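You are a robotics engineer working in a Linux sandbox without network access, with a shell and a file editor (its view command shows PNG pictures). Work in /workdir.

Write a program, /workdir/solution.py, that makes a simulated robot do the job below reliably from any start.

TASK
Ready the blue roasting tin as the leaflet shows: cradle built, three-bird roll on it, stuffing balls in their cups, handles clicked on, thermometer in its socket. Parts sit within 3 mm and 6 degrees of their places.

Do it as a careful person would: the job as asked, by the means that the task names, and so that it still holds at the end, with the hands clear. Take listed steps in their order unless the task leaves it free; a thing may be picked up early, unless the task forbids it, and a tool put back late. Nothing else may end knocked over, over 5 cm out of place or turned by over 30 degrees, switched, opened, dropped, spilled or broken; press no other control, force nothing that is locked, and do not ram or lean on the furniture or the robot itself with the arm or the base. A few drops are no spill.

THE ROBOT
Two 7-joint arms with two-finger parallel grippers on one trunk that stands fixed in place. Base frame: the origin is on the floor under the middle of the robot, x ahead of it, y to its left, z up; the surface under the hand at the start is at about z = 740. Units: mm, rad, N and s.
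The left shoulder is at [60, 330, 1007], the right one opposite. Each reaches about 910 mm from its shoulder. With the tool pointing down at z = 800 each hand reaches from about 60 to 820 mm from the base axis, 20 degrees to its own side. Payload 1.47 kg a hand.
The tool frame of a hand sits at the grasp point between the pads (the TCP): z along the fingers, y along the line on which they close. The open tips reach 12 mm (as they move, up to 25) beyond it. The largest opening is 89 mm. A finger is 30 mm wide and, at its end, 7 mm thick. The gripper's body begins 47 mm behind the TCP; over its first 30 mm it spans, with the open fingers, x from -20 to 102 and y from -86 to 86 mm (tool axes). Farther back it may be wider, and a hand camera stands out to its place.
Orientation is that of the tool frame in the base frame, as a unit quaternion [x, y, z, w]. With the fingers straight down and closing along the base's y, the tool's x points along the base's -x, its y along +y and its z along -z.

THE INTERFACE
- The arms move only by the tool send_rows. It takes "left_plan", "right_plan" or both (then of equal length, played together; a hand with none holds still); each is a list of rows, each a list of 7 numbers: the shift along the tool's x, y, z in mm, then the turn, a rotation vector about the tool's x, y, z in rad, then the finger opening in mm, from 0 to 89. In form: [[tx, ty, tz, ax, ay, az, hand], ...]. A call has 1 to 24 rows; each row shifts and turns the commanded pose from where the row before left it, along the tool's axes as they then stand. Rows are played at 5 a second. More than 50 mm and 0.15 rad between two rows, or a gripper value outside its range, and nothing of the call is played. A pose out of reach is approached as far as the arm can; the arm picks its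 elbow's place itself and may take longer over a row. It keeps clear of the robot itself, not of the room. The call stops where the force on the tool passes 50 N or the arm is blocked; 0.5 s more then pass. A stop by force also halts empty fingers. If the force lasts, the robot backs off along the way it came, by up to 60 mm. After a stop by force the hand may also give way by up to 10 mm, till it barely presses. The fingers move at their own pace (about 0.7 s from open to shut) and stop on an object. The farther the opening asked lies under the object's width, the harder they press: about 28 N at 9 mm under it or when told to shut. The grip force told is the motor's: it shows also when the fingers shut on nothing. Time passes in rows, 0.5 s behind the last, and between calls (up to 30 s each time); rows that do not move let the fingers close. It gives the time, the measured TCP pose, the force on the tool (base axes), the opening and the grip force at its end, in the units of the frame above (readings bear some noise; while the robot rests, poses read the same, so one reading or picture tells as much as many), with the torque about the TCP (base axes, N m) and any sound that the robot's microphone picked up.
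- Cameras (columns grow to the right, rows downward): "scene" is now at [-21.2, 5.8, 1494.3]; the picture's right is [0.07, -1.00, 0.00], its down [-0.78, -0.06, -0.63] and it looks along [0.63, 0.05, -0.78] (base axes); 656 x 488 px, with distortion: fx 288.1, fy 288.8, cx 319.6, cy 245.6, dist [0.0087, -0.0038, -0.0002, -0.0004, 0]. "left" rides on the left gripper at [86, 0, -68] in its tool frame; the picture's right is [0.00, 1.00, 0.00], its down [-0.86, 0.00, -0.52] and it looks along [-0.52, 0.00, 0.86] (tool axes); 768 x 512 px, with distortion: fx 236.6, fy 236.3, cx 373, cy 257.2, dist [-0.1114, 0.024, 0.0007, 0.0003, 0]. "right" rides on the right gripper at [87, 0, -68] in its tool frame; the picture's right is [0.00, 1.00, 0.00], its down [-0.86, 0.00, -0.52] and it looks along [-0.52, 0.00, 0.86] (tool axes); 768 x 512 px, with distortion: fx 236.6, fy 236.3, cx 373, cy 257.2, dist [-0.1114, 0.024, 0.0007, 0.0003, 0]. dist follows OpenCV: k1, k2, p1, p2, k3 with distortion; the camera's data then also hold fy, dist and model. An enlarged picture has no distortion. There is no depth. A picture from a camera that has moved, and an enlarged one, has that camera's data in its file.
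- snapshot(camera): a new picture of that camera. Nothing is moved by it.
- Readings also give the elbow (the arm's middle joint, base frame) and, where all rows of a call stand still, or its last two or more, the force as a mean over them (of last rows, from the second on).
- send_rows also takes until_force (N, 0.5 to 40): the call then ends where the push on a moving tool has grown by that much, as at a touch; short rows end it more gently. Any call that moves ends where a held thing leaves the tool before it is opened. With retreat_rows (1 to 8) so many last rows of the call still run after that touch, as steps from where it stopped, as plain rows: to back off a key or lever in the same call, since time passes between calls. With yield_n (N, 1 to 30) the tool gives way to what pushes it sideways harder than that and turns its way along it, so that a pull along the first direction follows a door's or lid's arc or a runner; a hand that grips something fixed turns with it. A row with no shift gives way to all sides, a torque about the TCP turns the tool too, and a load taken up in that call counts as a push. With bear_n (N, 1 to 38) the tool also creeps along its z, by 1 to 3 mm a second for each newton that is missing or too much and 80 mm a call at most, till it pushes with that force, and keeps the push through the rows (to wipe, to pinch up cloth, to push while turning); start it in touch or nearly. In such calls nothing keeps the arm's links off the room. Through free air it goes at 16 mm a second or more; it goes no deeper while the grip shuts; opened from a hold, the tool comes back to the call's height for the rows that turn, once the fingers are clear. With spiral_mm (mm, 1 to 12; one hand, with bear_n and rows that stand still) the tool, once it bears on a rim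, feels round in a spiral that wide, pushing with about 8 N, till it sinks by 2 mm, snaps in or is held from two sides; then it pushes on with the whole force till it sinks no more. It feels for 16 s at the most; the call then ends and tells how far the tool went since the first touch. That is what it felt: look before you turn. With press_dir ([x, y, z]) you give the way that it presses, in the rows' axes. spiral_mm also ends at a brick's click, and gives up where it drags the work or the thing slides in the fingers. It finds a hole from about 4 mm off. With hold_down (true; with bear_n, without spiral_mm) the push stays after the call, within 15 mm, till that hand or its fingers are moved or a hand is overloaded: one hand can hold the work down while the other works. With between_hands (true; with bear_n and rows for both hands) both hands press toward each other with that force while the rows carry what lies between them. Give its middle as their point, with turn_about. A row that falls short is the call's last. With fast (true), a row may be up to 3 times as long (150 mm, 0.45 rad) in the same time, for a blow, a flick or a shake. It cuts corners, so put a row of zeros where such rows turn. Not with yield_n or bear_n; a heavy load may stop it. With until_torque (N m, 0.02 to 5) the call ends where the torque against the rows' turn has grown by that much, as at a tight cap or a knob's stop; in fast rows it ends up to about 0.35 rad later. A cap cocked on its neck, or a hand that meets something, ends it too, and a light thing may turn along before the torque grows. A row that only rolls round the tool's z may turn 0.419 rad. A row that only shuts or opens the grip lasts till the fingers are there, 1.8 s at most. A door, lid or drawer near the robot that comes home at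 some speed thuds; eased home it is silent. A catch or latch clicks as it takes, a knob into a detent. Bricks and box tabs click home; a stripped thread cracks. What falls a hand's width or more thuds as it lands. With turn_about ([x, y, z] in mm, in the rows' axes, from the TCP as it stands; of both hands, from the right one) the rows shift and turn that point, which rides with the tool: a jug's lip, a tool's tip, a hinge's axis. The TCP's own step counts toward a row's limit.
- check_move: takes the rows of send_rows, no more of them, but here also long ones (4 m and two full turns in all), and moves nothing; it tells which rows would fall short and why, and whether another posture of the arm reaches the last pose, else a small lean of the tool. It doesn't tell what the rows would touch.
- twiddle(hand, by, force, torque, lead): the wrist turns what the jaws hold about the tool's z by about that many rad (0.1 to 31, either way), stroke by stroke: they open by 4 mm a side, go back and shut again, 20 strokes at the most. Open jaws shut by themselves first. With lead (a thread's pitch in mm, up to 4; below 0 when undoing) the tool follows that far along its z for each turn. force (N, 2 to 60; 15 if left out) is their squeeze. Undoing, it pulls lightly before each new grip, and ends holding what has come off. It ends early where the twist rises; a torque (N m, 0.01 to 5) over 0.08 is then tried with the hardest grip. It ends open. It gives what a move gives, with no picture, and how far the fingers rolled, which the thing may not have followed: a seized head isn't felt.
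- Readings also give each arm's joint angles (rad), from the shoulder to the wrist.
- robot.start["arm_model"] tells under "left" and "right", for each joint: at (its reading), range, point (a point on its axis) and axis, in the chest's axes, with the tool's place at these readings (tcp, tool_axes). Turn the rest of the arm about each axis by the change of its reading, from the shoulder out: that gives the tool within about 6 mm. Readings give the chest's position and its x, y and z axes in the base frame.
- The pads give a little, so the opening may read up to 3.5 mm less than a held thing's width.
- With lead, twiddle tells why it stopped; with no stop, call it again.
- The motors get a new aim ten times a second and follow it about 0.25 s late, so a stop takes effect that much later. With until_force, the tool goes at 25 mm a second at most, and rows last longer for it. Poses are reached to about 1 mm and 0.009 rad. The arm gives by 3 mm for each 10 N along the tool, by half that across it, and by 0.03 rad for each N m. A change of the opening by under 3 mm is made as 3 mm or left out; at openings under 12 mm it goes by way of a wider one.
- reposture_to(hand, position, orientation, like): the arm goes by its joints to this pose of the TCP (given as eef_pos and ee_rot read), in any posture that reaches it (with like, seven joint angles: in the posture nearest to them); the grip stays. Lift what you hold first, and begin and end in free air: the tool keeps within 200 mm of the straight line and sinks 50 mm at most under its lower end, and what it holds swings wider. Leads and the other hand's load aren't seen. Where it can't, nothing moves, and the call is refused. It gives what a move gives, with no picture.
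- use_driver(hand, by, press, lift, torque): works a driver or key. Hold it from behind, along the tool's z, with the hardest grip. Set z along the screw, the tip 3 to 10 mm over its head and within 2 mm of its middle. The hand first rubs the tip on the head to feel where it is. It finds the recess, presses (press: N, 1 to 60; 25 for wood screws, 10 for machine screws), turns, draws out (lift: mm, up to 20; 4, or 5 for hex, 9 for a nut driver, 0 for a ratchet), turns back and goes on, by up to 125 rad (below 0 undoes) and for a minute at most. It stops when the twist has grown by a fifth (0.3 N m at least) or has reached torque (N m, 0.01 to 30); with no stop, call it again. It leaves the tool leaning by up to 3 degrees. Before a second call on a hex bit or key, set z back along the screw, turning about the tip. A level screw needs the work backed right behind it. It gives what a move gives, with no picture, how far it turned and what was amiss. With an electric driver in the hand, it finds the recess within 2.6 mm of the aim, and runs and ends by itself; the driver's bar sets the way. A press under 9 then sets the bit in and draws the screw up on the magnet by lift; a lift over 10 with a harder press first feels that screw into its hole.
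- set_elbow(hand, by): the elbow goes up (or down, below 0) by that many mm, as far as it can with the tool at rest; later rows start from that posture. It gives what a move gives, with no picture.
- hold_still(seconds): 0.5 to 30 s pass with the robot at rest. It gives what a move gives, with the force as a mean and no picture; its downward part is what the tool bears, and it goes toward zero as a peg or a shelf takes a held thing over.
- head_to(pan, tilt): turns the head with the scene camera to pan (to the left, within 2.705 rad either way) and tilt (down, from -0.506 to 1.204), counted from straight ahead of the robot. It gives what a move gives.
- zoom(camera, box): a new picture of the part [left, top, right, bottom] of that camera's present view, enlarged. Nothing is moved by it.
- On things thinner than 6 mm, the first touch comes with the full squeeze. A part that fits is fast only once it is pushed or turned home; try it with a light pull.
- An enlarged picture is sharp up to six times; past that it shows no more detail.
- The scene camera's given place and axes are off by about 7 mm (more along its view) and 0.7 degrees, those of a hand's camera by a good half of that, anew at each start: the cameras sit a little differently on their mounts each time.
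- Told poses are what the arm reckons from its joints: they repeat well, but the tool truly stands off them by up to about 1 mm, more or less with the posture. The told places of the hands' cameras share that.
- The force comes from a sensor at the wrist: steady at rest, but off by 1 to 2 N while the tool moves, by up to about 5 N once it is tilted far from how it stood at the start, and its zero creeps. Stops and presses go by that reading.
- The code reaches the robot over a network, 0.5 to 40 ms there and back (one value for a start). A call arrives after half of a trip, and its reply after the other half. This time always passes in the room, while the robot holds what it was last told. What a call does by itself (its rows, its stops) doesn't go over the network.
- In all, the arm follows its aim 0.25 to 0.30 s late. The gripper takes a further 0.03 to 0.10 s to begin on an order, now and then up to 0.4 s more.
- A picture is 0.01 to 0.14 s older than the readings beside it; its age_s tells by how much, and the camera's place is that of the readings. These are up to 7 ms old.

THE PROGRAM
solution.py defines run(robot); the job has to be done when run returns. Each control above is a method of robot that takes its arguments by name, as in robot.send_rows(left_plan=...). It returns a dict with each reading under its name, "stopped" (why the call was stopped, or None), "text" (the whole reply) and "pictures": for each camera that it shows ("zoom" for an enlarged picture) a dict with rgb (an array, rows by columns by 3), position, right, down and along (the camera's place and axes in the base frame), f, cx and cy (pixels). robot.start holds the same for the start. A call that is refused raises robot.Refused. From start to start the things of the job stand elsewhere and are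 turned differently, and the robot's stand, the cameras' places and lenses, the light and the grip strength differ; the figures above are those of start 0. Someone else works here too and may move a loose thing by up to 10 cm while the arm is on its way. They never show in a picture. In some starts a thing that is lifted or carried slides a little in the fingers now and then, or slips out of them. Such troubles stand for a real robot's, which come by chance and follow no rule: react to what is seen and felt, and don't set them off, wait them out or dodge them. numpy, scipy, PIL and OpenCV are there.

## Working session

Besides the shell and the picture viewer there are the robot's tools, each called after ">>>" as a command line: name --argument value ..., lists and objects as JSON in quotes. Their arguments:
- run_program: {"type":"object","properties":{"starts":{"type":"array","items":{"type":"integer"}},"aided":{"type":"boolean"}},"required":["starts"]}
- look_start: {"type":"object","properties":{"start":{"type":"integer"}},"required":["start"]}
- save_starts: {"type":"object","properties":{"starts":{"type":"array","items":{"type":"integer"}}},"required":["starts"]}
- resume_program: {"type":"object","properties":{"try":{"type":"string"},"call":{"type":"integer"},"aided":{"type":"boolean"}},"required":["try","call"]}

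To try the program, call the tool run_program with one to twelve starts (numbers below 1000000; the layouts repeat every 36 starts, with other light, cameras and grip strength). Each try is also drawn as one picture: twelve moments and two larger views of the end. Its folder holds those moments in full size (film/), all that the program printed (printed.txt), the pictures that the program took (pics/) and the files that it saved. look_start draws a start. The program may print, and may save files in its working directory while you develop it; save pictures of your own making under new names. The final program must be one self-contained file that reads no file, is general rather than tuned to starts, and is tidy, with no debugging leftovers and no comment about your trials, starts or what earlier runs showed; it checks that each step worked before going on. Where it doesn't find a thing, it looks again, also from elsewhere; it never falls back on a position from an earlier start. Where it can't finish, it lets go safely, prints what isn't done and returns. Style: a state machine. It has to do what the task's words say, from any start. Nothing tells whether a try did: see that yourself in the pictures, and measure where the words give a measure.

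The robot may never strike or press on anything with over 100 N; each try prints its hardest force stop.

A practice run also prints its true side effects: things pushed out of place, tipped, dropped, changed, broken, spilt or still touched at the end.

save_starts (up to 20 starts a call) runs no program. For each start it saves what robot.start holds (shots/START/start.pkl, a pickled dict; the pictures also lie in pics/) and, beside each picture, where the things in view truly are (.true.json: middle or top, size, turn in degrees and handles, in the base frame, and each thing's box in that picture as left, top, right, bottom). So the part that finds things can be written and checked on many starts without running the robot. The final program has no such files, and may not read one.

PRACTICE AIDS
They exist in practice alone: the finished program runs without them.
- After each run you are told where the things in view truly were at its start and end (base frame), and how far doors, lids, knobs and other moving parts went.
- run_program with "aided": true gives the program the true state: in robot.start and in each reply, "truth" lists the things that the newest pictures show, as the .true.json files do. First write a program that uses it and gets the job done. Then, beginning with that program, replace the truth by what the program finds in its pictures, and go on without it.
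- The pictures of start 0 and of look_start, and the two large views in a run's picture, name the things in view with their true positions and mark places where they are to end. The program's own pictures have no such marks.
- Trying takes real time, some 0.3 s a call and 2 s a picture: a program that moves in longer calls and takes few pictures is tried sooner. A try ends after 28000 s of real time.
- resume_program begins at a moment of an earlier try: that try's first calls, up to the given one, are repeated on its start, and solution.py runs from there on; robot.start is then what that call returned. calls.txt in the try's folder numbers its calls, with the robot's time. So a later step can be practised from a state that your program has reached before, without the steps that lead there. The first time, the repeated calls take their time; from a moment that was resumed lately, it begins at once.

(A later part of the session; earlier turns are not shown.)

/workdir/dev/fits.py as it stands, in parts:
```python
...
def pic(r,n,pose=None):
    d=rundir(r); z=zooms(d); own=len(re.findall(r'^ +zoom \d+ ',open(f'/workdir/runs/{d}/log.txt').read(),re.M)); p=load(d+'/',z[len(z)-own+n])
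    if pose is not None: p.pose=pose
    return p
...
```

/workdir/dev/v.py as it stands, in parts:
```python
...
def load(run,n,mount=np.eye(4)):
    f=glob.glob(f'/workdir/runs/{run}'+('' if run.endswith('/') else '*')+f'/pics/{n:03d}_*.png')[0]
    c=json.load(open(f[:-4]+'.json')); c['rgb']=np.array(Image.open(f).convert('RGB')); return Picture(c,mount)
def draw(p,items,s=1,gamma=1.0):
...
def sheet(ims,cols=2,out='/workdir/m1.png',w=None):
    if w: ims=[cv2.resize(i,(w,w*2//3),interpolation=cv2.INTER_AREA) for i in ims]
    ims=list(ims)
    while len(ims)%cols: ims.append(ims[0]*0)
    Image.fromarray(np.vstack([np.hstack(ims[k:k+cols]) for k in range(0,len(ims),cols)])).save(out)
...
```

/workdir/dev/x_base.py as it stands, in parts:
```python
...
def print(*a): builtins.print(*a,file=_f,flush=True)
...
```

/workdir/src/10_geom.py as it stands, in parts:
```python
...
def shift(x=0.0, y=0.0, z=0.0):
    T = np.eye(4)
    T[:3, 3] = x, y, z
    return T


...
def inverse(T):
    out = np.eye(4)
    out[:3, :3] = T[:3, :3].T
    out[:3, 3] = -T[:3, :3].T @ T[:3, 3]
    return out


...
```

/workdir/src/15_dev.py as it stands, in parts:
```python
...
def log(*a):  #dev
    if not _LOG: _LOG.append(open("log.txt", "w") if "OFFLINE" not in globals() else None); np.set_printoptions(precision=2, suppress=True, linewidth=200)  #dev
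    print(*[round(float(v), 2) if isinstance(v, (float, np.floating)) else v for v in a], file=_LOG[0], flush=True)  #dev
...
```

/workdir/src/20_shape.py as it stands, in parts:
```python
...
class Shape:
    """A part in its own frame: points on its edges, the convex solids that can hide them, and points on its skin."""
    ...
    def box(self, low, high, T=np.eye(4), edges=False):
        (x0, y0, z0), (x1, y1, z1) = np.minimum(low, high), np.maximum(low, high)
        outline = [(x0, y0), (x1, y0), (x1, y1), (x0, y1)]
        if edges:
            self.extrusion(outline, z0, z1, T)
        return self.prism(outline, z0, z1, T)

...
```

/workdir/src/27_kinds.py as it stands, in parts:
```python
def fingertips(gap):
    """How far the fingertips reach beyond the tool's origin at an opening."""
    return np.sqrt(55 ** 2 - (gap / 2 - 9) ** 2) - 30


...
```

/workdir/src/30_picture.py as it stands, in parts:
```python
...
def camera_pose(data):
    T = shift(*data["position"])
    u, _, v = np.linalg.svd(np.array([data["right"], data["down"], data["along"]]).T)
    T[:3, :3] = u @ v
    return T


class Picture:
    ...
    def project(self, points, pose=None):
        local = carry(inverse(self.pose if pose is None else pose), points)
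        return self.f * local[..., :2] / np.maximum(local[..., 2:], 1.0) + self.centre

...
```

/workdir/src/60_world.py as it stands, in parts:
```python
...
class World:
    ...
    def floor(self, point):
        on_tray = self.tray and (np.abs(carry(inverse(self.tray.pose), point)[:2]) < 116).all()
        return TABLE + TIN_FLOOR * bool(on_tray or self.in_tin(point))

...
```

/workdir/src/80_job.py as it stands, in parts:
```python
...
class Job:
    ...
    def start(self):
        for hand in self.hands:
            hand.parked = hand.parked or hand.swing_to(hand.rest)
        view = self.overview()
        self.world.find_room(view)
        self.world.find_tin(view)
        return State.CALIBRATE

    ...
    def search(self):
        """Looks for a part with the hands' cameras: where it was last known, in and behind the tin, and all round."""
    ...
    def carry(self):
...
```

```bash
cd /workdir && cat src/70_plan.py
```

```text
# ---------------------------------------------------------------- choosing grips and paths

HOVER, LEAST_ROOM, HOOK_OPENING = 70.0, 0.6, 60.0


@dataclass(eq=False)
class Move:
    """One hand takes a thing with the tool at pick, and lets go of it with the tool at put.

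    place is None where the thing is only shifted, and grip too where it is dragged by the open fingers."""

    hand: Hand
    thing: Thing
    grip: Grip
    pick: np.ndarray
    put: np.ndarray
    place: Place = None
    shifts: bool = True

    @property
    def opening(self):
        return self.grip.width + self.thing.kind.margin if self.grip else HOOK_OPENING


def backed(T, by=HOVER):
    return T @ shift(0, 0, -by)


class Options:
    """Tool poses for one end of a move, by grip, site and twin. The room round one is checked once it is a favourite."""

    def __init__(self, hand, holds, sites, clutter_at, spread):
        self.side, self.holds, self.clutter_at, self.spread = hand.side, holds, clutter_at, spread
        self.poses = poses = sites @ np.array([grip.pose for grip in holds])[:, None, None]
        lean = np.degrees(np.arccos(np.clip(-poses[..., 2, 2], -1, 1)))
        self.costs = np.where(lean < 62, 0.03 * lean, np.inf)
        for variants in (poses, backed(poses), raised(poses, 50)):
            able = np.isfinite(self.costs)
            self.costs[able] += strain(hand.side, variants[able]) / 3
        for T in hand.failures:
            self.costs += 6 * (np.abs(poses - T).max(-2) @ [25, 25, 25, 1] < 9)
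        self.checked = np.zeros(self.costs.shape, bool)

    def best(self):
        return self.costs.reshape(len(self.costs), -1).min(1)

    def favourite(self, k):
        return (k, *np.unravel_index(self.costs[k].argmin(), self.costs.shape[1:]))

    def settled(self, k):
        """Whether the favourite with grip k has been checked before; checks it otherwise."""
        index = self.favourite(k)
        if self.checked[index]:
            return True
        T, clutter, shut, room = self.poses[index], self.clutter_at(index[1]), self.holds[k].width, 12.0
        wide = shut + self.spread
        for pose, gap in ((T, wide), (T, shut), (backed(T, 20), wide), (backed(T), wide), (raised(T, 20), shut),
                          (raised(T, 50), shut)):
            room = clutter.round_hand(pose, gap, room) if room > LEAST_ROOM else room
        for pose in (T, backed(T), raised(T, 50)):
            room = min(room, clutter.round_arm(self.side, pose) / 2) if room > LEAST_ROOM else room
        self.costs[index] += 4 / room - 4 / 12 if room > LEAST_ROOM else np.inf
        self.checked[index] = True
        return False


def plan_move(world, hands, things, goals, rough=False):
    """The easiest way to take one of the things to one of the goal poses, or None. The first hand is preferred."""
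    kind = things[0].kind
    holds = [grip for grip in kind.grips if rough or not grip.rough]
    starts = np.array([thing.pose for thing in things])[:, None] @ np.array(kind.twins)
    round_thing = functools.cache(lambda k: world.clutter(things[k]))
    round_goal = world.clutter(things[0] if len(things) == 1 else None)
    choices = [(hand, Options(hand, holds, starts, round_thing, kind.margin),
                Options(hand, holds, np.array(goals)[None], lambda _: round_goal, kind.slack)) for hand in hands]
    extras = np.add.outer(0.7 * np.arange(len(hands)), [grip.cost for grip in holds])
    while True:
        totals = np.array([picks.best() + puts.best() for _, picks, puts in choices]) + extras
        choice, k = np.unravel_index(totals.argmin(), totals.shape)
        if np.isinf(totals[choice, k]):
            return None
        hand, picks, puts = choices[choice]
        if puts.settled(k) and picks.settled(k):
            pick, put = picks.favourite(k), puts.favourite(k)
            return Move(hand, things[pick[1]], holds[k], picks.poses[pick], puts.poses[put])


def plan_put(world, hand, width, goals):
    """The best of the goal poses for the thing that the hand holds, or None."""
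    held, clutter = world.held, world.clutter()
    puts = Options(hand, [Grip(inverse(held.pose), width, 0.0, False)], np.array(goals)[None], lambda _: clutter,
                   held.kind.slack)
    while np.isfinite(puts.best()[0]):
        if puts.settled(0):
            return goals[puts.favourite(0)[2]]
    return None


def seats(world, place):
    """All the poses in which a part may be let go of at its place."""
    twins = place.kind.twins
    if place.kind is BALL:
        twins = spins(Z, (0, 8, -8), HALF_TURNS)
        twins = [turn(Z, 90) @ T for T in twins]
    if place.kind is THERMOMETER:
        twins = [raised(T, 18) for T in twins]
    return world.tin.pose @ place.pose @ np.array(twins)


def free_spots(world, without=None):
    """Spots on the free table in front of the robot, the handiest first."""
    xs, ys = np.arange(max(world.bounds()[0][0] + 60, 300), 640, 20), np.arange(-300, 400, 20)
    spots = np.array([spot for spot in itertools.product(xs, ys) if world.floor((*spot, 0)) == TABLE])
    spots = spots[cKDTree(world.clutter(without).points[:, :2]).query(spots)[0] > 45]
    return spots[np.argsort(np.linalg.norm((spots - [400, 0]) * [1, 1.3], axis=1))]


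def rest_spots(world, thing, count=14):
    """Poses in which the thing could be laid down on the free table."""
    kind, low = thing.kind, world.bounds()[0]
    taken = cKDTree(world.clutter(thing).points[:, :2])
    rest, chosen, poses = list(kind.rests.values())[-1][-1], [], []
    for spot in free_spots(world, thing):
        if len(chosen) < count and all(np.linalg.norm(spot - other) > 50 for other in chosen):
            turned = [flat(*spot, TABLE, yaw) @ rest for yaw in np.arange(0, kind.period or 1, 30)]
            turned = [T for T in turned if taken.query(carry(T, kind.shape.skin[::5])[:, :2])[0].min() > 25
                      and carry(T, kind.shape.skin)[:, 0].min() > low[0] + 25]
            chosen, poses = chosen + [spot] * bool(turned), poses + turned
    return poses


def plan_relay(world, hands, things, goals):
    """A move to a spot from which a second move reaches one of the goals."""
    kind = things[0].kind
    stops = [Thing(kind, T) for T in rest_spots(world, things[0])]
    for _ in range(4):
        onward = plan_move(world, world.hands, stops, goals) if stops else None
        if not onward:
            return None
        move = plan_move(world, hands, things, onward.thing.pose @ np.array(kind.twins), rough=True)
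        if move:
            return move
        stops.remove(onward.thing)
    return None


def plan_drag(world, hands, thing, goals):
    """A move that hooks the open fingers behind a handle and draws it out to where it can be gripped."""
    clutter = world.clutter(thing)
    for distance, lean, twin, flip, hand in itertools.product((90, 75, 60, 45, 30), (15, 25, 35, 42, 49), HALF_TURNS,
                                                              HALF_TURNS, hands):
        toward = thing.pose @ twin @ turn(Z, 90)
        pick = (toward @ shift(-12 - 9.5 * np.tan(np.radians(lean)), 0, -2) @ turn(X, 180) @ turn(Y, -lean)
                @ shift(-15, 0, -fingertips(HOOK_OPENING)) @ flip)
        slides = [shift(*toward[:3, 0] * by) for by in np.linspace(0, distance, 5)]
        poses = [slide @ T for slide in slides[::2] for T in (pick, backed(pick))]
        if (np.isfinite(strain(hand.side, np.array(poses))).all()
                and all(clutter.gap_to(carry(slide, thing.skin)) > 5 for slide in slides[1:])
                and all(clutter.round(hand.side, T, HOOK_OPENING) > 2 for T in poses)):
            before, thing.pose = thing.pose, slides[-1] @ thing.pose
            onward = plan_move(world, world.hands, [thing], goals) or plan_relay(world, world.hands, [thing], goals)
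            thing.pose = before
            if onward:
                return Move(hand, thing, None, pick, slides[-1] @ pick)
    return None


def plan_step(world, hands, things, place):
    """A move straight to the place, or else one that makes such a move possible."""
    goals = seats(world, place)
    move = plan_move(world, hands, things, goals)
    if move:
        move.place, move.shifts = place, False
    move = move or plan_relay(world, hands, things, goals)
    for thing in things if place.kind is HANDLE else ():
        move = move or plan_drag(world, hands, thing, goals)
    return move


def within_reach(side, T):
    """T, drawn in toward the shoulder as far as the arm needs."""
    inward = unit((shoulder(side) - T[:3, 3]) * [1, 1, 0])
    poses = np.array([shift(*(inward * by)) @ T for by in range(0, 200, 10)])
    return poses[(posture(side, poses)[0][:, 3] > 0.66).argmax()]


def detours(side, A, B):
    """Ways from A to B as lists of stops: straight, then over ever higher arches, then round by chance."""
    def lifted(T, height):
        return within_reach(side, raised(T, height - T[2, 3])) if height > T[2, 3] else T

    for height in (0, 850, 875, 900, 930, 970):
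        yield [A, lifted(A, height), lifted(B, height), B]
    random = np.random.default_rng(0)
    for k in range(400):
        stops = []
        for near, far in ((A, B), (B, A)):
            T = (near if random.random() < 0.7 else far).copy()
            T[:3, 3] = near[:3, 3] + (far - near)[:3, 3] * random.uniform(0, 0.5)
            scatter = (30 + k / 3) * random.normal([-0.4, -0.4 * side, 0.8], 0.7)
            stops.append(within_reach(side, shift(*scatter) @ T))
        yield [A, *stops, B]


def plan_path(hand, goal, clutter, load=None):
    """Straight legs from the hand's pose to goal that keep clear, or None. load: points on what the hand holds."""
    def room(T):
        space = clutter.round(hand.side, T, max(hand.opening, hand.gap), 16)
        if load is not None:
            points = carry(T, load)
            space = min(space, clutter.gap_to(points), points[:, 2].min() - TABLE)
        return space

    def passable(path):
        if np.abs(np.diff(posture(hand.side, path)[0], axis=0)).max() > 0.6:
            return False
        if np.isinf(strain(hand.side, path[2:], 0.15)).any():
            return False
        needs = np.min([0.7 * space - 1 + 0.08 * np.linalg.norm(path[:, :3, 3] - T[:3, 3], axis=1)
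                        for T, space in ends], 0)
        return all(room(path[k]) >= min(needs[k], 14) for k in np.random.default_rng(0).permutation(len(path)))

    ends = [(T, room(T)) for T in (hand.aim, goal)]
    for stops in detours(hand.side, hand.aim, goal):
        legs = [sweep(hand.side, A, B) for A, B in zip(stops, stops[1:]) if A is not B]
        if passable(np.concatenate(legs)):
            return legs
    return None


def viewpoint(hand, clutter, point, distance, twist_by=0.0, lean=0.0):
    """A pose from which the hand's camera sees the point, the camera's side turned by twist_by from outward."""
    outward = unit((point - shoulder(hand.side))[:2])
    yaw = np.degrees(np.arctan2(outward[1], outward[0])) + twist_by
    for farther, more_lean, slant in itertools.product((0, 40, 90), (0, 15, 30), (31, 15, 0)):
        T = tool_pose((0, 0, 0), yaw, outward * min(lean + more_lean, 40))
        ray = carry(T @ turn(Y, -slant), Z)
        T = shift(*(point - (distance + farther) * ray - carry(T, hand.camera_on_tool[:3, 3]))) @ T
        if strain(hand.side, T) < 3 and clutter.round(hand.side, T, hand.opening) > 18:
            return T
    return None
```

```bash
cd /workdir && sed -n 1,270p src/80_job.py
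```

```text
# ---------------------------------------------------------------- the job

PATIENCE, TOLERANCE = 8, 2.4
PATIENCE = 4  #dev
PROBES = [(0.0, 0.0)] + [radius * turn(Z, angle)[:2, 0] for radius, step in ((1.6, 60), (3.1, 36))
                         for angle in range(0, 360, step)]


class State(Enum):
    START = auto()
    CALIBRATE = auto()
    SURVEY = auto()
    SEARCH = auto()
    CHOOSE = auto()
    AIM = auto()
    DRAG = auto()
    GRASP = auto()
    LIFT = auto()
    CARRY = auto()
    SEAT = auto()
    RELEASE = auto()
    CHECK = auto()
    INSPECT = auto()
    RECOVER = auto()
    FINISH = auto()
    DONE = auto()


def round_about(thing, margin):
    """Points that frame a thing in a picture."""
    skin = thing.kind.shape.skin
    return carry(thing.pose, list(itertools.product(*zip(skin.min(0) - margin, skin.max(0) + margin))))


def squared_up(T):
    """The pose (tool frame) of a part, once the pads have centred it and pressed its sides flat against them."""
    normal = T[:3, np.abs(T[1, :3]).argmax()]
    out = twist([0, 0, 0, *np.degrees(np.cross(normal * np.sign(normal[1]), Y))]) @ T
    out[:3, 3] = T[:3, 3]
    return out


class Job:
    """The state machine. Each state is a method that returns the next state; a Setback leads to RECOVER.

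    setbacks are counted since the last part went in. seen is the held part's pose as the hand's camera last had it."""

    def __init__(self, robot):
        self.robot = robot
        self.hands = [Hand(robot, "left"), Hand(robot, "right")]
        self.scene = Camera(robot, "scene")
        self.world = World(tuple(self.hands))
        self.move = self.seen = self.trouble = self.last_known = None
        self.calibrated, self.inspections, self.setbacks = False, [], 0

    def run(self, state=State.START):
        while state is not State.DONE:
            log("==", state.name); checkpoint(self, state)  #dev
            try:
                state = getattr(self, state.name.lower())()
            except Exception as setback:
                if not isinstance(setback, Setback): import traceback; traceback.print_exc()  #dev
                log("SETBACK", setback); print("setback in", state.name, setback)  #dev
                self.trouble, state = setback, State.FINISH if state is State.RECOVER else State.RECOVER

    # ------------------------------------------------------------ moving and looking

    @property
    def hand(self):
        return self.hands[0]

    def use(self, hand):
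        """Makes this the working hand, with the other one out of the way."""
        if hand is not self.hand:
            self.park()
            self.world.move_tin(self.world.tin.pose @ inverse(self.hand.bias) @ hand.bias)
            self.hands.reverse()

    def swing(self, goal):
        if not self.hand.swing_to(goal):
            raise Setback("the arm was stopped on its way")

    def park(self):
        if not self.hand.parked:
            self.travel(self.hand.gate)
            self.swing(self.hand.rest)
            self.hand.parked = True

    def travel(self, goal):
        """Takes the working hand to goal on a clear path, and brings an elbow that has drifted back up."""
        hand, held, clutter = self.hand, self.world.held, self.world.clutter()
        if hand.parked:
            hand.parked = False
            self.swing(hand.gate)
        legs = plan_path(hand, goal, clutter, carry(held.pose, held.kind.shape.skin[::2]) if held else None)
        if legs is None:
            raise Setback("there is no clear way for the arm")
        if not hand.follow(legs, 160 if held else 220):
            raise Setback("the arm was stopped on its way")
        drift = np.linalg.norm(hand.elbow - posture(hand.side, goal)[1])
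        if drift > np.clip(clutter.round_arm(hand.side, goal) - 20, 25, 70):
            hand.swing_to(goal)

    def overview(self):
        self.park()
        pose, pictures = camera_pose(self.scene.lens), []
        for xs, ys in itertools.product(((150, 530), (530, 930)), ((-520, -140), (-140, 240), (240, 640))):
            pictures.append(self.scene.picture(pose, list(itertools.product(xs, ys, (TABLE, TABLE + 40)))))
        return Overview(from_above(pictures, (120, -560), (1000, 700)))

    def beside(self, hover, step):
        """A free pose about step (tool axes) from hover, on either side; hover itself if there is none."""
        hand, clutter = self.hand, self.world.clutter()
        poses = (raised(hover, up) @ shift(*np.multiply(step, share)) for up in (0, 20) for share in (1, -1, 0.6, -0.6))
        return next((T for T in poses if strain(hand.side, T) < 9 and clutter.round(hand.side, T, hand.opening) > 12),
                    hover)

    def look(self, points, *poses):
        pictures = []
        for T in poses:
            if T is not self.hand.aim:
                self.travel(T)
            pictures.append(self.hand.picture(points))
        return pictures

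    def sight_tin(self, pictures):
        """Blends these pictures into what is known of the tin's pose. If it has moved, they alone count."""
        world = self.world
        T = world.fit(pictures, world.tin, [6, 6, 1, 0.2, 0.2, 2])
        if T is None or support(pictures, TIN.shape, T) < 0.45:
            raise Setback("the tin isn't where it was")
        change = untwist(inverse(world.tin.pose) @ T)
        world.sightings = 1 if np.linalg.norm(change[:2]) > 4 or abs(change[5]) > 1.2 else world.sightings + 1
        world.move_tin(world.tin.pose @ twist(change * max(1 / world.sightings, 0.3)))

    # ------------------------------------------------------------ states: getting to know the table

    def start(self):
        for hand in self.hands:
            hand.parked = hand.parked or hand.swing_to(hand.rest)
        view = self.overview()
        self.world.find_room(view)
        self.world.find_tin(view)
        return State.CALIBRATE

    def calibrate(self):
        """Corrects the mounts of all cameras by their views of the tin."""
        world, tin, reckoned = self.world, self.world.tin, {}
        for hand in world.hands:
            self.use(hand)
            pictures, poses = [], []
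            for distance, twist_by, lean in ((280, 0, 0), (240, 75, 0), (240, -75, 0), (230, 0, 30)):
                T = viewpoint(hand, world.clutter(), tin.pose[:3, 3], distance, twist_by, lean)
                if T is None:
                    continue
                pictures += self.look(round_about(tin, 20), T)
                slide = 16 if poses else 32
                poses.append(world.fit(pictures[-1:], tin, [slide, slide, 16, 0.7, 0.7, 3]))
                if poses[-1] is None:
                    raise Setback("the tin isn't where it was")
            mount, T = calibrate(pictures, poses, tin.pose, [20, 20, 2, 0.3, 0.3, 3])
            log("mount", hand.name, untwist(mount), pv(T), [support([p], TIN.shape, T) for p in pictures])  #dev
            if min(support([picture], TIN.shape, T) for picture in pictures) < 0.45:
                raise Setback("the views of the tin don't agree")
            world.move_tin(T)
            hand.camera.mount, reckoned[hand] = mount, tin.pose
        for hand in world.hands:
            hand.bias = inverse(tin.pose) @ reckoned[hand]
        self.park()
        picture = self.scene.picture(camera_pose(self.scene.lens), round_about(tin, 40))
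        T = world.fit([picture], tin, [30, 30, 0, 0, 0, 3])
        if T is None:
            raise Setback("the tin isn't where it was")
        self.scene.mount, _ = calibrate([picture], [T], tin.pose, [0.3, 0.3, 0.3, 0.05, 0.05, 0.1])
        log("mount scene", untwist(self.scene.mount))  #dev
        self.calibrated, world.sightings = True, 1
        return State.SURVEY

    def survey(self):
        world, view = self.world, self.overview()
        world.find_room(view)
        world.find_tin(view)
        world.forget_absent(view)
        world.lumps = world.find_parts(view)
        return State.CARRY if world.held else State.CHOOSE

    def search(self):
        """Looks for a part with the hands' cameras: where it was last known, in and behind the tin, and all round."""
        world, kind, (x, y) = self.world, self.world.due().kind, self.world.tin.pose[:2, 3]
        spots = [(x, y), (x + 140, y + 90), (x + 140, y - 90), (x, y + 290), (x, y - 290), (x - 240, y + 150),
                 (x - 240, y - 150)]
        for spot in ([] if self.last_known is None else [self.last_known[:2]]) + spots:
            point = np.array([*spot, TABLE])
            for hand in sorted(self.hands, key=lambda hand: np.linalg.norm(point - shoulder(hand.side))):
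                T = viewpoint(hand, world.clutter(), point, 290)
                if T is not None:
                    self.use(hand)
                    pictures = self.look(point + list(itertools.product((-190, 190), (-190, 190), [0])), T)
                    world.find_strays(Overview(from_above(pictures, point - 300, point + 300)), kind)
                    break
            if any(thing.kind is kind for thing in world.loose):
                return State.CHOOSE
        raise Setback(f"no {kind.name} is in sight")

    def choose(self):
        world, place = self.world, self.world.due()
        stage = place and place.kind
        if stage in (HANDLE, None) and stage not in self.inspections:
            self.inspections.append(stage)
            return State.INSPECT
        if not place:
            return State.FINISH
        things = [thing for thing in world.loose if thing.kind is place.kind]
        if not things:
            return State.SEARCH
        astray = [thing for thing in things if world.in_tin(thing.pose[:3, 3])]
        self.move = plan_step(world, self.hands, astray or things, place)
        if not self.move:
            raise Setback(f"no {place.kind.name} can be brought to its place")
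        log("move", self.move.hand.name, place.kind.name, pv(self.move.pick), "->", pv(self.move.put), self.move.place is not None)  #dev
        return State.AIM

    # ------------------------------------------------------------ states: taking a part

    def lose_sight_of(self, thing):
        self.world.loose.remove(thing)
        self.world.doubts.append(thing)
        raise Setback(f"the {thing.kind.name} isn't where it was")

    def aim(self):
        world, thing, hover = self.world, self.move.thing, backed(self.move.pick)
        self.use(self.move.hand)
        self.hand.opening, self.last_known = self.move.opening, thing.pose[:3, 3]
        pictures = self.look(round_about(thing, 22), self.beside(hover, thing.kind.sidestep), hover)
        T = world.fit(pictures, thing, level_span(thing.pose, 10, 6, 3, 1))
        if T is None:
            self.lose_sight_of(thing)
        thing.pose = T
        self.move = plan_step(world, [self.hand], [thing], world.due())
        if not self.move:
            return State.CHOOSE
        return State.GRASP if self.move.grip else State.DRAG

    def approach(self):
        """Brings the open fingers to the move's pick pose, with a last look at the part on the way."""
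        hand, move, thing = self.hand, self.move, self.move.thing
        hand.opening = move.opening
        if max(apart(hand.aim, backed(move.pick))) > 8:
            self.travel(backed(move.pick))
        hand.go(backed(move.pick, 32))
        T = self.world.fit([hand.picture(round_about(thing, 15))], thing, level_span(thing.pose, 8, 5))
        if T is None or apart(T, thing.pose)[0] > 4:
            hand.go(backed(move.pick))
            self.lose_sight_of(thing)
        if hand.feel(move.pick, 15, 4):
            hand.go(backed(move.pick))
            hand.failures.append(move.pick)
            raise Setback("the fingers met something on their way down")

    def drag(self):
        hand, move = self.hand, self.move
        self.approach()
        hand.feel(move.put, 25, 8)
        move.thing.pose = hand.pose @ inverse(move.pick) @ move.thing.pose
        hand.go(backed(hand.aim))
        return State.CHOOSE

    def grasp(self):
        world, hand, move, kind = self.world, self.hand, self.move, self.move.thing.kind
        self.approach()
```

```bash
cd /workdir && sed -n 271,530p src/80_job.py
```

```text
        hand.open_to(move.grip.width - kind.bite)
        if kind is BALL and hand.squeeze < 1.5:
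            hand.open_to(hand.opening - 3)
        if not self.gripping():
            hand.open_to(move.opening)
            hand.go(backed(move.pick))
            hand.failures.append(move.pick)
            raise Setback(f"the fingers missed the {kind.name}")
        world.loose.remove(move.thing)
        world.held = held = Thing(kind, inverse(hand.pose) @ move.pick @ inverse(move.grip.pose))
        log("held", untwist(held.pose @ move.grip.pose))  #dev
        held.pose[1, 3] = inverse(move.grip.pose)[1, 3]
        if kind in (FRAME, HANDLE):
            held.pose = squared_up(held.pose)
        if kind is not BALL:
            self.seen = self.fit_held(self.picture_held(), held.pose, (2.5, 1.5, 2.5), (0.7, 1.5, 0.7))
        return State.LIFT

    def gripping(self):
        hand = self.hand
        return max(hand.opening + 0.7, 3) < hand.gap < self.move.grip.width + 3 and hand.squeeze > 1.5

    def picture_held(self):
        held = self.world.held
        return self.hand.picture(round_about(Thing(held.kind, self.hand.pose @ held.pose), 10))

    def fit_held(self, picture, pose, slides, turns):
        """The held part's pose in the tool frame as the picture has it, within slides and turns (tool axes) of pose."""
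        kind, axes = self.world.held.kind, np.abs(pose[:3, :3].T).round(1)
        T = self.world.fit([picture], Thing(kind.squashed or kind, picture.tool @ pose), np.r_[axes @ slides, axes @ turns])
        if T is not None: log("  in hand", untwist(inverse(picture.tool) @ T @ self.move.grip.pose))  #dev
        return pose if T is None else inverse(picture.tool) @ T

    def has_slid(self):
        """Whether the held part has moved in the fingers since it was last seen; if so, its pose is corrected."""
        held = self.world.held
        if not self.gripping():
            raise Setback(f"the {held.kind.name} has slipped out of the fingers")
        if held.kind is BALL:
            return False
        picture, shape = self.picture_held(), (held.kind.squashed or held.kind).shape
        poses = [self.seen, self.fit_held(picture, self.seen, (5, 0, 5), (0, 5, 0)),
                 self.fit_held(picture, self.seen, (15, 0, 15), (0, 25, 0))]
        proofs = [support([picture], shape, picture.tool @ pose) for pose in poses]
        log("  slid?", np.round(proofs, 2))  #dev
        now = poses[np.argmax(proofs - np.array([0, 0.08, 0.13]))]
        if now is self.seen:
            return False
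        log("SLID", untwist(now @ inverse(self.seen))); print("slid", held.kind.name, untwist(now @ inverse(self.seen)).round(1))  #dev
        held.pose, self.seen = now @ inverse(self.seen) @ held.pose, now
        return True

    def lift(self):
        hand = self.hand
        if not hand.go(raised(hand.aim, 50), 60):
            raise Setback(f"the {self.world.held.kind.name} didn't come up")
        self.has_slid()
        return State.CARRY

    # ------------------------------------------------------------ states: putting it in its place

    def goal_aside(self):
        """Where to lay the held part down on the table, or None."""
        world, move, held = self.world, self.move, self.world.held
        planned = move.put @ inverse(move.grip.pose)
        for spots in ([planned] * move.shifts, rest_spots(world, Thing(held.kind, planned))):
            goals = [T @ twin for T in spots for twin in held.kind.twins]
            goal = plan_put(world, self.hand, move.grip.width, goals) if goals else None
            if goal is not None:
                return goal
        return None

    def carry(self):
        world, hand, move, held = self.world, self.hand, self.move, self.world.held
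        seat = None if move.grip.rough else plan_put(world, hand, move.grip.width, seats(world, world.due()))
        afresh = held.kind is not FRAME and self.setbacks % 3 == 2
        aside = self.goal_aside() if seat is None or afresh else None
        goal, move.place = (seat, world.due()) if aside is None else (aside, None)
        if goal is None:
            raise Setback(f"there is nowhere to put the {held.kind.name}")
        self.travel(raised(goal @ inverse(held.pose), 50))
        if move.place:
            on_tin = inverse(world.tin.pose) @ goal
            self.sight_tin([hand.picture(round_about(world.tin, 10))])
            goal = world.tin.pose @ on_tin
            if held.kind is HANDLE:
                goal = self.over_pegs(goal)
        if self.has_slid():
            return State.CARRY
        move.put = goal @ inverse(held.pose)
        return State.SEAT

    def over_pegs(self, goal):
        """A handle's goal, set over the pegs of its frame as they stand: a frame can lean in its slot."""
        world, hover = self.world, self.hand.aim
        frame = min((part for part in world.placed if part.kind is FRAME), key=lambda part: apart(part.pose, goal)[0])
        pictures = self.look(round_about(frame, 8), self.beside(hover, (0, 45, 0)), self.beside(hover, (0, -45, 0)))
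        self.travel(hover)
        T = world.fit(pictures, frame, [2, 2, 2, 0.3, 3, 0.6])
        if T is None:
            raise Setback("a frame isn't in its slot")
        return flat(*carry(T, (0, 0, 87)) - 4.3 * Z, yaw_of(goal) + wrap(yaw_of(T) - yaw_of(frame.pose)))

    def seat(self):
        hand, move, kind = self.hand, self.move, self.world.held.kind
        entry = move.place.entry if move.place else 3
        if move.place and kind is FRAME:
            self.tip_in()
        elif move.place and kind in (HANDLE, THERMOMETER):
            self.enter(raised(move.put, entry + 3), 9)
        else:
            hand.settle(raised(move.put, entry + 4))
        hand.feel(raised(hand.aim, move.put[2, 3] - hand.aim[2, 3] - 2.5), *{BALL: (3, 2), ROLL: (3, 3)}.get(kind, (5, 5)))
        height = hand.pose[2, 3] - move.put[2, 3]
        log("seat height", height, "error", hand.pose[:2, 3] - move.put[:2, 3])  #dev
        if not self.gripping():
            raise Setback(f"the {kind.name} has slipped out of the fingers")
        if move.place and height > (4 if kind is FRAME else 7):
            raise Setback(f"the {kind.name} doesn't go down into its place")
        if move.place and kind is HANDLE and not (hand.snapped or hand.press(32) or self.is_fast()):
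            raise Setback("the handle doesn't click on")
        if move.place and kind is THERMOMETER:
            deeper = (raised(move.put, -depth) for depth in (18, 12, 6))
            hand.feel(next((T for T in deeper if self.world.clutter().round_hand(T, hand.gap + 6) > 1.5), hand.aim), 8, 4)
        return State.RELEASE

    def enter(self, above, depth):
        """Lowers the held part from above by depth; where it is stopped, tries again a little to the side."""
        hand = self.hand
        for probe in PROBES:
            hand.settle(shift(*probe) @ above)
            if not hand.feel(raised(hand.aim, -depth), 3, 5):
                log("entered at", probe)  #dev
                return
            hand.go(raised(hand.aim, above[2, 3] - hand.aim[2, 3]), 30)
            if not self.gripping():
                break
        raise Setback(f"the {self.world.held.kind.name} doesn't find its way in")

    def tip_in(self):
        """Enters a frame in its slot: one corner first, along to the slot's end, and then the other corner."""
        hand, held = self.hand, self.world.held
        frame = self.move.put @ held.pose
        end = -np.sign(frame[:3, 1] @ (frame[:3, 3] - shoulder(hand.side)))

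        def tool(inset, height, tilt):
            corner = shift(0, end * 57.8)
            return frame @ corner @ shift(0, -end * inset, height) @ turn(X, -end * tilt) @ inverse(held.pose @ corner)

        self.enter(tool(2.5, 23, 3.5), 8.5)
        correction = shift(*(hand.aim[:3, 3] - tool(2.5, 14.5, 3.5)[:3, 3]))
        hand.feel(correction @ tool(-1.5, 14.5, 3.5), 3, 2.5)
        correction = shift(*(hand.aim[:3, 3] - tool(0, 14.5, 3.5)[:3, 3]))
        hand.feel(correction @ tool(0, 14.5, 0), 6, 6)
        log("tipped in", correction[:3, 3], hand.pose[2, 3] - self.move.put[2, 3])  #dev

    def is_fast(self):
        """Tries the held part with a light pull."""
        hand, aim = self.hand, self.hand.aim
        fast = hand.feel(raised(aim, 6), 3, 2.5)
        hand.feel(aim, 5, 10)
        return fast

    def release(self):
        world, hand, move = self.world, self.hand, self.move
        move.thing.pose, world.held = hand.pose @ world.held.pose, None
        hand.open_to(move.grip.width + move.thing.kind.slack)
        hand.go(backed(hand.aim, 25), 40)
        hand.go(backed(hand.aim, 45))
        self.last_known = move.thing.pose[:3, 3]
        if not move.place:
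            world.loose.append(move.thing)
            self.setbacks += self.setbacks % 3 == 2
            return State.CHOOSE
        move.place.part = move.thing
        world.move_tin(world.tin.pose)
        return State.CHECK

    def verify(self, pictures, place, tolerance):
        """Measures a part against its place. One that is off counts as loose again, and one that isn't seen as lost."""
        world, thing = self.world, place.part
        T = world.fit(pictures, thing, [6, 6, 6, 3, 3, 3] if thing.kind is not BALL else [6, 6, 1, 0, 0, 0])
        log("placed", thing.kind.name, None if T is None else untwist(inverse(thing.pose) @ T))  #dev
        if T is not None:
            miss = np.linalg.norm((T - thing.pose)[:3, 3] * [1, 1, 0.6])
            if miss < tolerance or thing.kind is HANDLE:
                return True
            thing.pose = T
            world.loose.append(thing)
        place.part = None
        return False

    def check(self):
        hover, place = self.hand.aim, self.move.place
        pictures = self.look(round_about(self.world.tin, 10), hover, self.beside(hover, place.kind.sidestep))
        self.sight_tin(pictures)
        if not self.verify(pictures, place, TOLERANCE + 0.3 * self.setbacks):
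            raise Setback(f"the {place.kind.name} doesn't sit right")
        self.setbacks = 0
        return State.CHOOSE

    def inspect(self):
        """Another look at the food, which only lies in its places and could have been shifted by later steps."""
        world, hand = self.world, self.hand
        poses = (viewpoint(hand, world.clutter(), carry(world.tin.pose, (x, 0, 20)), 250) for x in (-50, 50))
        pictures = self.look(round_about(world.tin, 10), *(T for T in poses if T is not None))
        if pictures:
            self.sight_tin(pictures)
            for place in world.places:
                if place.kind in (ROLL, BALL) and world.share_shown(pictures, place.part) > 0.7:
                    self.verify(pictures, place, 3.5)
        return State.CHOOSE

    # ------------------------------------------------------------ states: trouble, and the end

    def recover(self):
        world, hand = self.world, self.hand
        self.setbacks += 1
        if world.held and not self.gripping():
            print("LOST", world.held.kind.name, hand.pose[:3, 3].round(), _CALLS[0]); hand.picture(hand.pose[:3, 3] * [1, 1, 0] + [0, 0, TABLE] + np.array([[-200, -200, 0], [200, 200, 0], [-200, 200, 0], [200, -200, 0]]))  #dev
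            world.held, self.last_known = None, hand.pose[:3, 3]
        if not hand.parked and hand.aim[2, 3] < TABLE + 150:
            hand.feel(within_reach(hand.side, raised(hand.aim, 40)), 25, 15)
        if self.setbacks > PATIENCE:
            return State.FINISH
        return State.SURVEY if self.calibrated else State.START

    def finish(self):
        world, hand = self.world, self.hand
        if world.held:
            with suppress(Exception):
                goal = self.goal_aside()
                self.travel(tool_pose((*free_spots(world)[0], 900), 0) if goal is None
                            else raised(goal @ inverse(world.held.pose), 30))
            with suppress(Exception):
                if not hand.parked:
                    hand.feel(raised(hand.aim, TABLE - carry(hand.aim, world.held.skin)[:, 2].min()), 15, 4)
                    hand.open_to(self.move.opening)
                    hand.go(backed(hand.aim))
                    world.held = None
        with suppress(Exception):
            self.park()
        undone = Counter(place.kind.name for place in world.places if not place.part)
        if undone:
            print(f"Stopped because {self.trouble}. Not in place:", ", ".join(f"{n} x {name}" for name, n in undone.items()))
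        return State.DONE


def run(robot):
    Job(robot).run()
```

```bash
cd /workdir && cat dev/x_fing.py dev/tinset.py dev/v.py dev/fits.py dev/lg.py | cut -c1-260; python3 - <<'E'
import re,glob,numpy as np
rows=[]
for f in glob.glob('runs/02[34]_start*/log.txt'):
    st=None;kind=None;prev=None
    for l in open(f):
        if l.startswith('move'): kind=l.split()[2]
        if l.startswith('=='): st=l.split()[1]
        m=re.search(r'gap (\S+) (\S+) q',l)
        if m: rows.append((kind,st,float(m[1]),float(m[2])))
e=np.array([r[2:] for r in rows if r[1] in('AIM','CHECK')]); print('empty squeeze',np.percentile(e[:,1],[50,99,100]))
for k in ('ball','roll'):
    b=np.array([r[2:] for r in rows if r[0]==k and r[1]=='LIFT'])
    print(k,len(b)); 
    for g in np.arange(np.floor(b[:,0].min()),b[:,0].max(),0.5):
        s=b[(b[:,0]>=g)&(b[:,0]<g+.5),1]
        if len(s): print('  ',g,len(s),s.min(),np.median(s),s.max())
E
```

```text
def run(robot):
    job = Job(robot)
    for hand in job.hands:
        hand.swing_to(hand.rest)
    for hand in job.hands:
        hand.swing_to(hand.gate)
        for gap in (89, 50, 20):
            hand.open_to(gap)
            p = hand.picture(carry(hand.pose, list(itertools.product((-15, 15), (-gap / 2 - 22, gap / 2 + 22), (-30, 28)))))
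            log("fingers", hand.name, hand.gap, p.number)
        hand.open_to(89)
        hand.swing_to(hand.rest)
import sys; sys.path.insert(0,'/workdir/dev')
from fits import *
class R: start={}
def state(r,n): return v._revive(pickle.load(open(f'/workdir/runs/{rundir(r)}/state{n:03d}.pkl','rb'))[2],{},R)
def tinset(r,truth):
    L=open(f'/workdir/runs/{rundir(r)}/log.txt').read().split('\n'); F=[f for f in fits(r) if f[0]=='tin']; k=-1; out=[]; cp=None; st=''
    for l in L:
        if l.startswith('== '): st=l[3:]
        if l.startswith('checkpoint'): cp=int(l.split()[1])
        m=re.match(r' +([lr]) t .* gap ([\d.]+)',l)
        if m: side,gap=m.group(1),float(m.group(2))
        if l.startswith('  fit tin'):
            k+=1
            if st not in('CARRY','CHECK'): continue
            job=state(r,cp+(st=='CHECK')); h=[h for h in job.hands if h.name[0]==side][0]
            p=pic(r,F[k][1][0],F[k][2][0]); p.tool=p.told@inverse(h.camera_on_tool)
            fingers=Shape(mesh=100.0)
            for (low,high),s in itertools.product(finger_boxes(gap),(1,-1)): fingers.box(low*[1,s,1],high*[1,s,1])
            p.fingers=list(fingers.solids_at(p.tool)); job.world.move_tin(truth)
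            job.world.shade([p],job.world.tin,job.held if st=='CARRY' else None); p.number=F[k][1][0]; p.fields={}
            out.append((r,side,st,len(job.world.placed),p.number,p.pose,p.screens,[(t.kind.name,t.pose) for t in job.world.placed]))
    return out
if __name__=='__main__':
    T=flat(665,60,740,-90)
    S=tinset('011',T)+tinset('015',T); pickle.dump(S,open('/workdir/dev/tinset.pkl','wb')); print(len(S))
import sys,glob,json,pickle,time
OFFLINE=1
sys.path.insert(0,'/workdir/dev')
for _f in sorted(glob.glob('/workdir/src/[0-8]*.py')): exec(compile(open(_f).read(),_f,'exec'))
from PIL import Image
np.set_printoptions(precision=2,suppress=True,linewidth=170)
def load(run,n,mount=np.eye(4)):
    f=glob.glob(f'/workdir/runs/{run}'+('' if run.endswith('/') else '*')+f'/pics/{n:03d}_*.png')[0]
    c=json.load(open(f[:-4]+'.json')); c['rgb']=np.array(Image.open(f).convert('RGB')); return Picture(c,mount)
def draw(p,items,s=1,gamma=1.0):
    im=cv2.resize(p.rgb,None,fx=s,fy=s,interpolation=cv2.INTER_CUBIC)
    if gamma!=1: im=(255*(im/255.)**gamma).astype(np.uint8)
    cols=[(255,255,0),(0,255,0),(255,0,255),(0,255,255)]
    for k,(sh,T) in enumerate(items):
        _,px,n=p.outline(sh,T)
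        for (u,v),(a,b) in zip((px+0.5)*s-0.5,n):
            cv2.line(im,(int((u-1.2*b)*16),int((v+1.2*a)*16)),(int((u+1.2*b)*16),int((v-1.2*a)*16)),cols[k%4],1,cv2.LINE_AA,4)
    return im
def sheet(ims,cols=2,out='/workdir/m1.png',w=None):
    if w: ims=[cv2.resize(i,(w,w*2//3),interpolation=cv2.INTER_AREA) for i in ims]
    ims=list(ims)
    while len(ims)%cols: ims.append(ims[0]*0)
    Image.fromarray(np.vstack([np.hstack(ims[k:k+cols]) for k in range(0,len(ims),cols)])).save(out)
def tri(obs):
    A=np.zeros((3,3));b=np.zeros(3); L=[(p.eye,p.rays(uv)) for p,uv in obs]
    for o,d in L:
        M=np.eye(3)-np.outer(d,d);A+=M;b+=M@o
    p=np.linalg.solve(A,b)
    return p,np.array([np.linalg.norm(np.cross(p-o,d)) for o,d in L])
def top(p,c,half,z,s=3):
    xs=np.arange(-half[0],half[0],1/s); ys=np.arange(half[1],-half[1],-1/s)
    G=np.stack([*np.meshgrid(xs,ys),np.full((len(ys),len(xs)),z)],-1)
    im=cv2.remap(p.rgb,p.project(carry(c,G)).astype(np.float32),None,cv2.INTER_CUBIC)
    for x in range(-int(half[0]//10)*10,int(half[0]),10):
        for y in range(-int(half[1]//10)*10,int(half[1]),10):
            cv2.circle(im,(int(round((x+half[0])*s)),int(round((half[1]-y)*s))),1 if (x%50 or y%50) else 3,(255,255,0),-1)
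    return im
def zooms(d): return sorted(int(f.split('/')[-1][:3]) for f in glob.glob(f'/workdir/runs/{d}/pics/*_zoom.png'))
def overhead(k,run='008'):
    d=f'{run}_start{k}'
    return from_above([load(d+'/',n) for n in zooms(d)[:6]],(150,-560),(1000,700))
S8=[0,1,3,4,5,6,7,8,9,10]
import sys; sys.path.insert(0,'/workdir/dev')
import v; v.log=lambda *a:None
from v import *
import os,re
KINDS={k.name:k for k in (TIN,FRAME,ROD,ROLL,BALL,HANDLE,THERMOMETER,STAND,TRAY,ROLL.squashed)}
def rundir(r): return os.path.basename(sorted(glob.glob(f'/workdir/runs/{r}*'))[0])
def fits(r): return pickle.load(open(f'/workdir/runs/{rundir(r)}/fits.pkl','rb'))
def pic(r,n,pose=None):
    d=rundir(r); z=zooms(d); own=len(re.findall(r'^ +zoom \d+ ',open(f'/workdir/runs/{d}/log.txt').read(),re.M)); p=load(d+'/',z[len(z)-own+n])
    if pose is not None: p.pose=pose
    return p
if __name__=='__main__':
    # fits.py RUN W COLS zoomnumbers...
    r=sys.argv[1]; F=fits(r); ims=[]
    for a in sys.argv[4:]:
        n=int(a.rstrip('x')); items=[]; p=pic(r,n)
        for name,nums,poses,T,proof in F:
            if n in nums: p.pose=poses[nums.index(n)]; items.append((KINDS[name].shape,T))
        im=draw(p,[] if a.endswith('x') else items[-3:],max(1,int(sys.argv[2])/768),0.75); cv2.putText(im,a,(5,25),0,0.8,(255,255,255),2); ims.append(cv2.resize(im,(int(sys.argv[2]),int(sys.argv[2])*2//3),interpolation=cv2.INTER_AREA))
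    if os.path.exists('/workdir/m1.png'): os.remove('/workdir/m1.png')
    sheet(ims,int(sys.argv[3]))
import sys,glob,re
# lg.py RUN from to [grep]
d=sorted(glob.glob(f'/workdir/runs/{sys.argv[1]}*'))[0]
L=open(d+'/log.txt').read().split('\n')
a=int(sys.argv[2]) if len(sys.argv)>2 else 0; b=int(sys.argv[3]) if len(sys.argv)>3 else len(L)
pat=sys.argv[4] if len(sys.argv)>4 else ''
for i,l in list(enumerate(L))[a:b]:
    if pat and not re.search(pat,l): continue
    l=re.sub(r'\s+',' ',l).replace('[ ','[').replace(' ]',']').replace(' z 0.000 0.000 1.000','').replace('-0.000','0').replace('0.000','0')
    l=re.sub(r'(left|right) joints allow[^\]]*\]','',l)
    if 'q' not in sys.argv[5:]: l=re.sub(r' q \[[^\]]*\]','',l)
    print(i,l[:330])
empty squeeze [ 0.1  0.2 23.2]
ball 85
   28.5 1 9.1 9.1 9.1
   29.0 4 2.1 3.2 4.2
   29.5 24 2.1 3.55 6.0
   30.0 39 2.9 4.6 7.3
   30.5 17 3.8 5.0 6.9
roll 15
   47.5 11 3.8 4.3 4.8
   48.0 4 3.4 4.05 5.0
```

```bash
cd /workdir && grep -E "fingers|zoom" runs/025_start7/log.txt; python3 dev/fits.py 025_start7 768 2 0x 3x 1x 4x 2>&1 | tail -3
```

```text
    zoom 0 [168, 218, 573, 488]
fingers left 88.8 0
    zoom 1 [223, 257, 518, 453]
fingers left 50.1 1
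    zoom 2 [257, 281, 483, 431]
fingers left 20.0 2
    zoom 3 [166, 214, 579, 488]
fingers right 88.8 3
    zoom 4 [222, 253, 523, 453]
fingers right 50.1 4
    zoom 5 [258, 278, 487, 430]
fingers right 20.0 5
    def fits(r): return pickle.load(open(f'/workdir/runs/{rundir(r)}/fits.pkl','rb'))
                                    ~~~~^^^^^^^^^^^^^^^^^^^^^^^^^^^^^^^^^^^^^^^^^^^^
FileNotFoundError: [Errno 2] No such file or directory: '/workdir/runs/025_start7/fits.pkl'
```

View /workdir/m1.png

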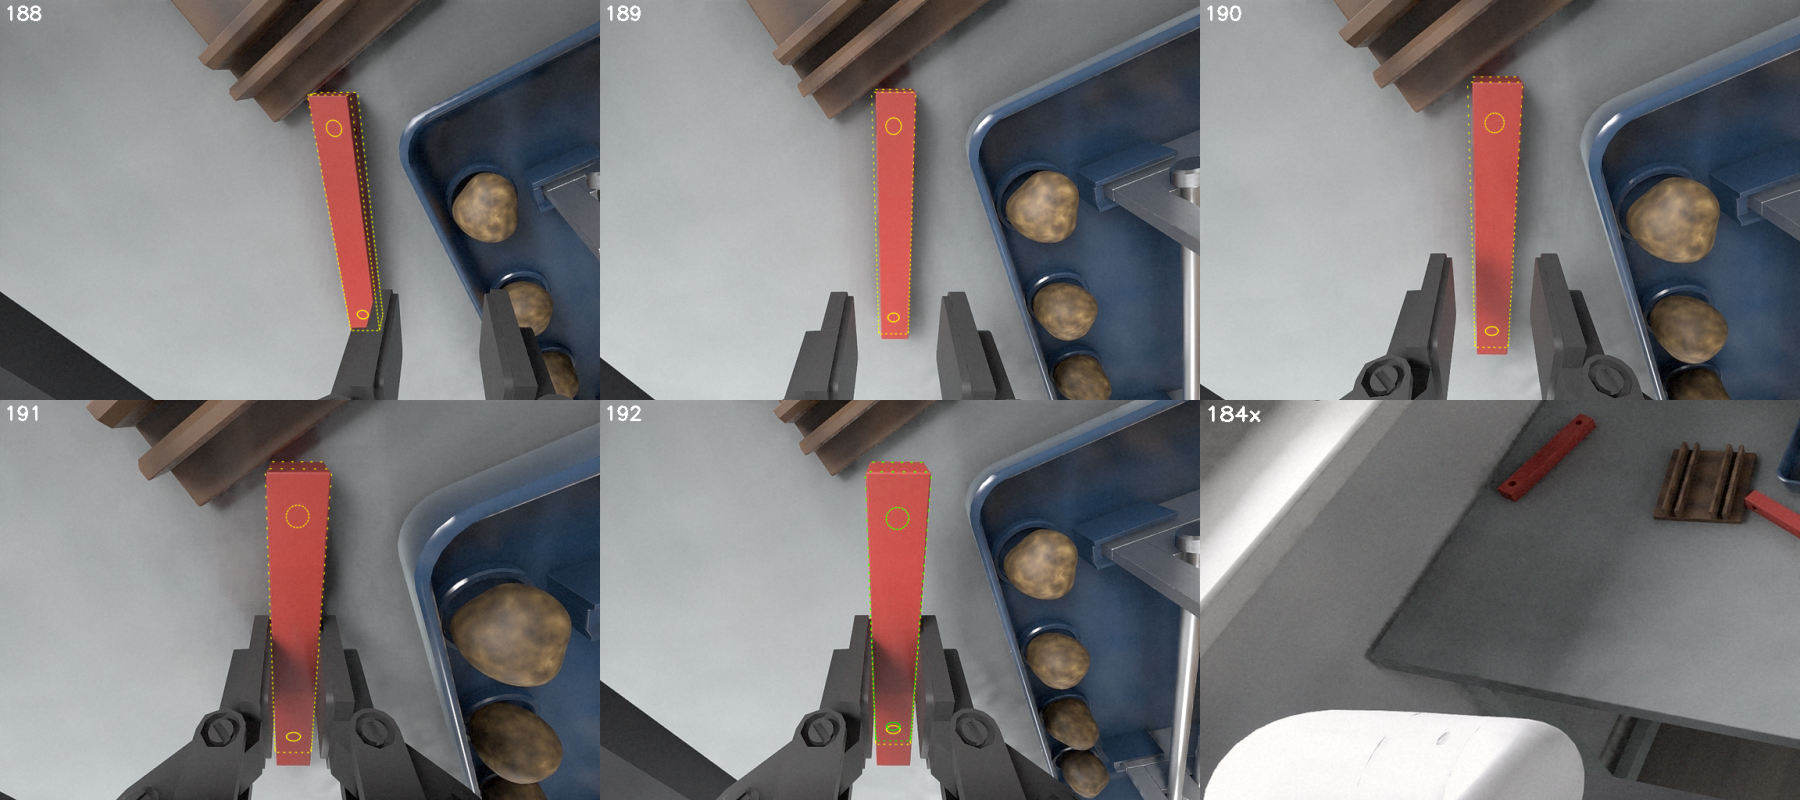

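```bash
cd /workdir && grep -E " t " runs/025_start7/log.txt | cut -c1-90 | head -14; cat > /tmp/f1.py <<'E'
import sys; sys.path.insert(0,'/workdir/dev')
from fits import *
S=pickle.load(open('/workdir/shots/7/start.pkl','rb'))
def cot(name):
    T=shift(*S[name+'_eef_pos']); T[:3,:3]=Rotation.from_quat(S[name+'_ee_rot']).as_matrix()
    return inverse(T)@camera_pose(S['pictures'][name])
def fing(gap):
    s=Shape(1.0); y,tip=gap/2,fingertips(gap)
    for k in (1,-1):
        s.box((-15,k*(y+2),tip-41),(15,k*(y+7),tip),edges=True)
        s.box((-9,k*(y+7),tip-41),(9,k*(y+13),tip-9),edges=True)
    return s
if __name__=='__main__':
  ims=[]
  for n,name in ((0,'left'),(3,'right')):
    p=pic('025_start7',n); tool=p.told@inverse(cot(name))
    im=draw(p,[(fing(88.8),tool)],3,0.55); raw=draw(p,[],3,0.55)
    for k in (-1,1):
        u,w=(p.project(carry(tool,(10,k*52,0)))*3).astype(int)
        ims+= [raw[w-300:w+300,max(u-220,0):max(u-220,0)+440],im[w-300:w+300,max(u-220,0):max(u-220,0)+440]]
  sheet(ims,4)
E
python3 /tmp/f1.py
```

```text
    l t 0.0 [ 407.   220.3 1073.2] e 0 F [0. 0. 0.] M [0. 0. 0.] gap 88.8 0.1 q [1.464 -0.
    r t 0.0 [ 451.5 -100.5 1029. ] e 0 F [0. 0. 0.] M [0. 0. 0.] gap 88.8 0.1 q [0.531 -0.
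    l t 3.3 [ 229.6  359.9 1200.1] e [ 177.15  139.6  -127.25    0.54   -0.18  179.88] F [
    r t 6.3 [ 260.1 -450.6 1169.9] e [ 191.4  -350.1  -140.9     0.18   -0.18 -179.66] F [
    l t 8.4 [480.1 279.9 939.6] e [250.1   80.1  260.4    0.11  -0.     0.11] F [-0.1 -0.1
    l t 9.1 [480.1 280.1 939.8] e [ 0.1  -0.1   0.2   0.    0.11  0.  ] F [-0.1 -0.1  0.1]
    l t 10.4 [480.1 280.1 939.8] e [ 0.1  -0.1   0.2   0.    0.11  0.  ] F [0.1 0.  0. ] M
    l t 11.6 [480.1 280.1 939.9] e [ 0.1  -0.1   0.1   0.    0.11  0.  ] F [ 0.  -0.2 -0.1
    l t 13.2 [480.1 280.1 939.9] e [ 0.1  -0.1   0.1   0.    0.11  0.  ] F [ 0.   0.1 -0.1
    l t 15.1 [ 230.4  359.9 1200.2] e [-249.6   -79.9  -260.2     0.      0.34    0.  ] F 
    r t 16.7 [ 480.1 -279.9  939.7] e [ 220.1  -170.1   230.3     0.     -0.11    0.11] F 
    r t 17.5 [ 480.  -280.2  939.9] e [0.   0.2  0.1  0.11 0.11 0.11] F [0.  0.1 0. ] M [-
    r t 18.7 [ 479.9 -280.3  940. ] e [-0.1   0.3   0.    0.11  0.11  0.11] F [ 0.1  0.2 -
    r t 19.8 [ 479.9 -280.3  940. ] e [-0.1   0.3   0.    0.11  0.11  0.11] F [0.2 0.2 0. 
```

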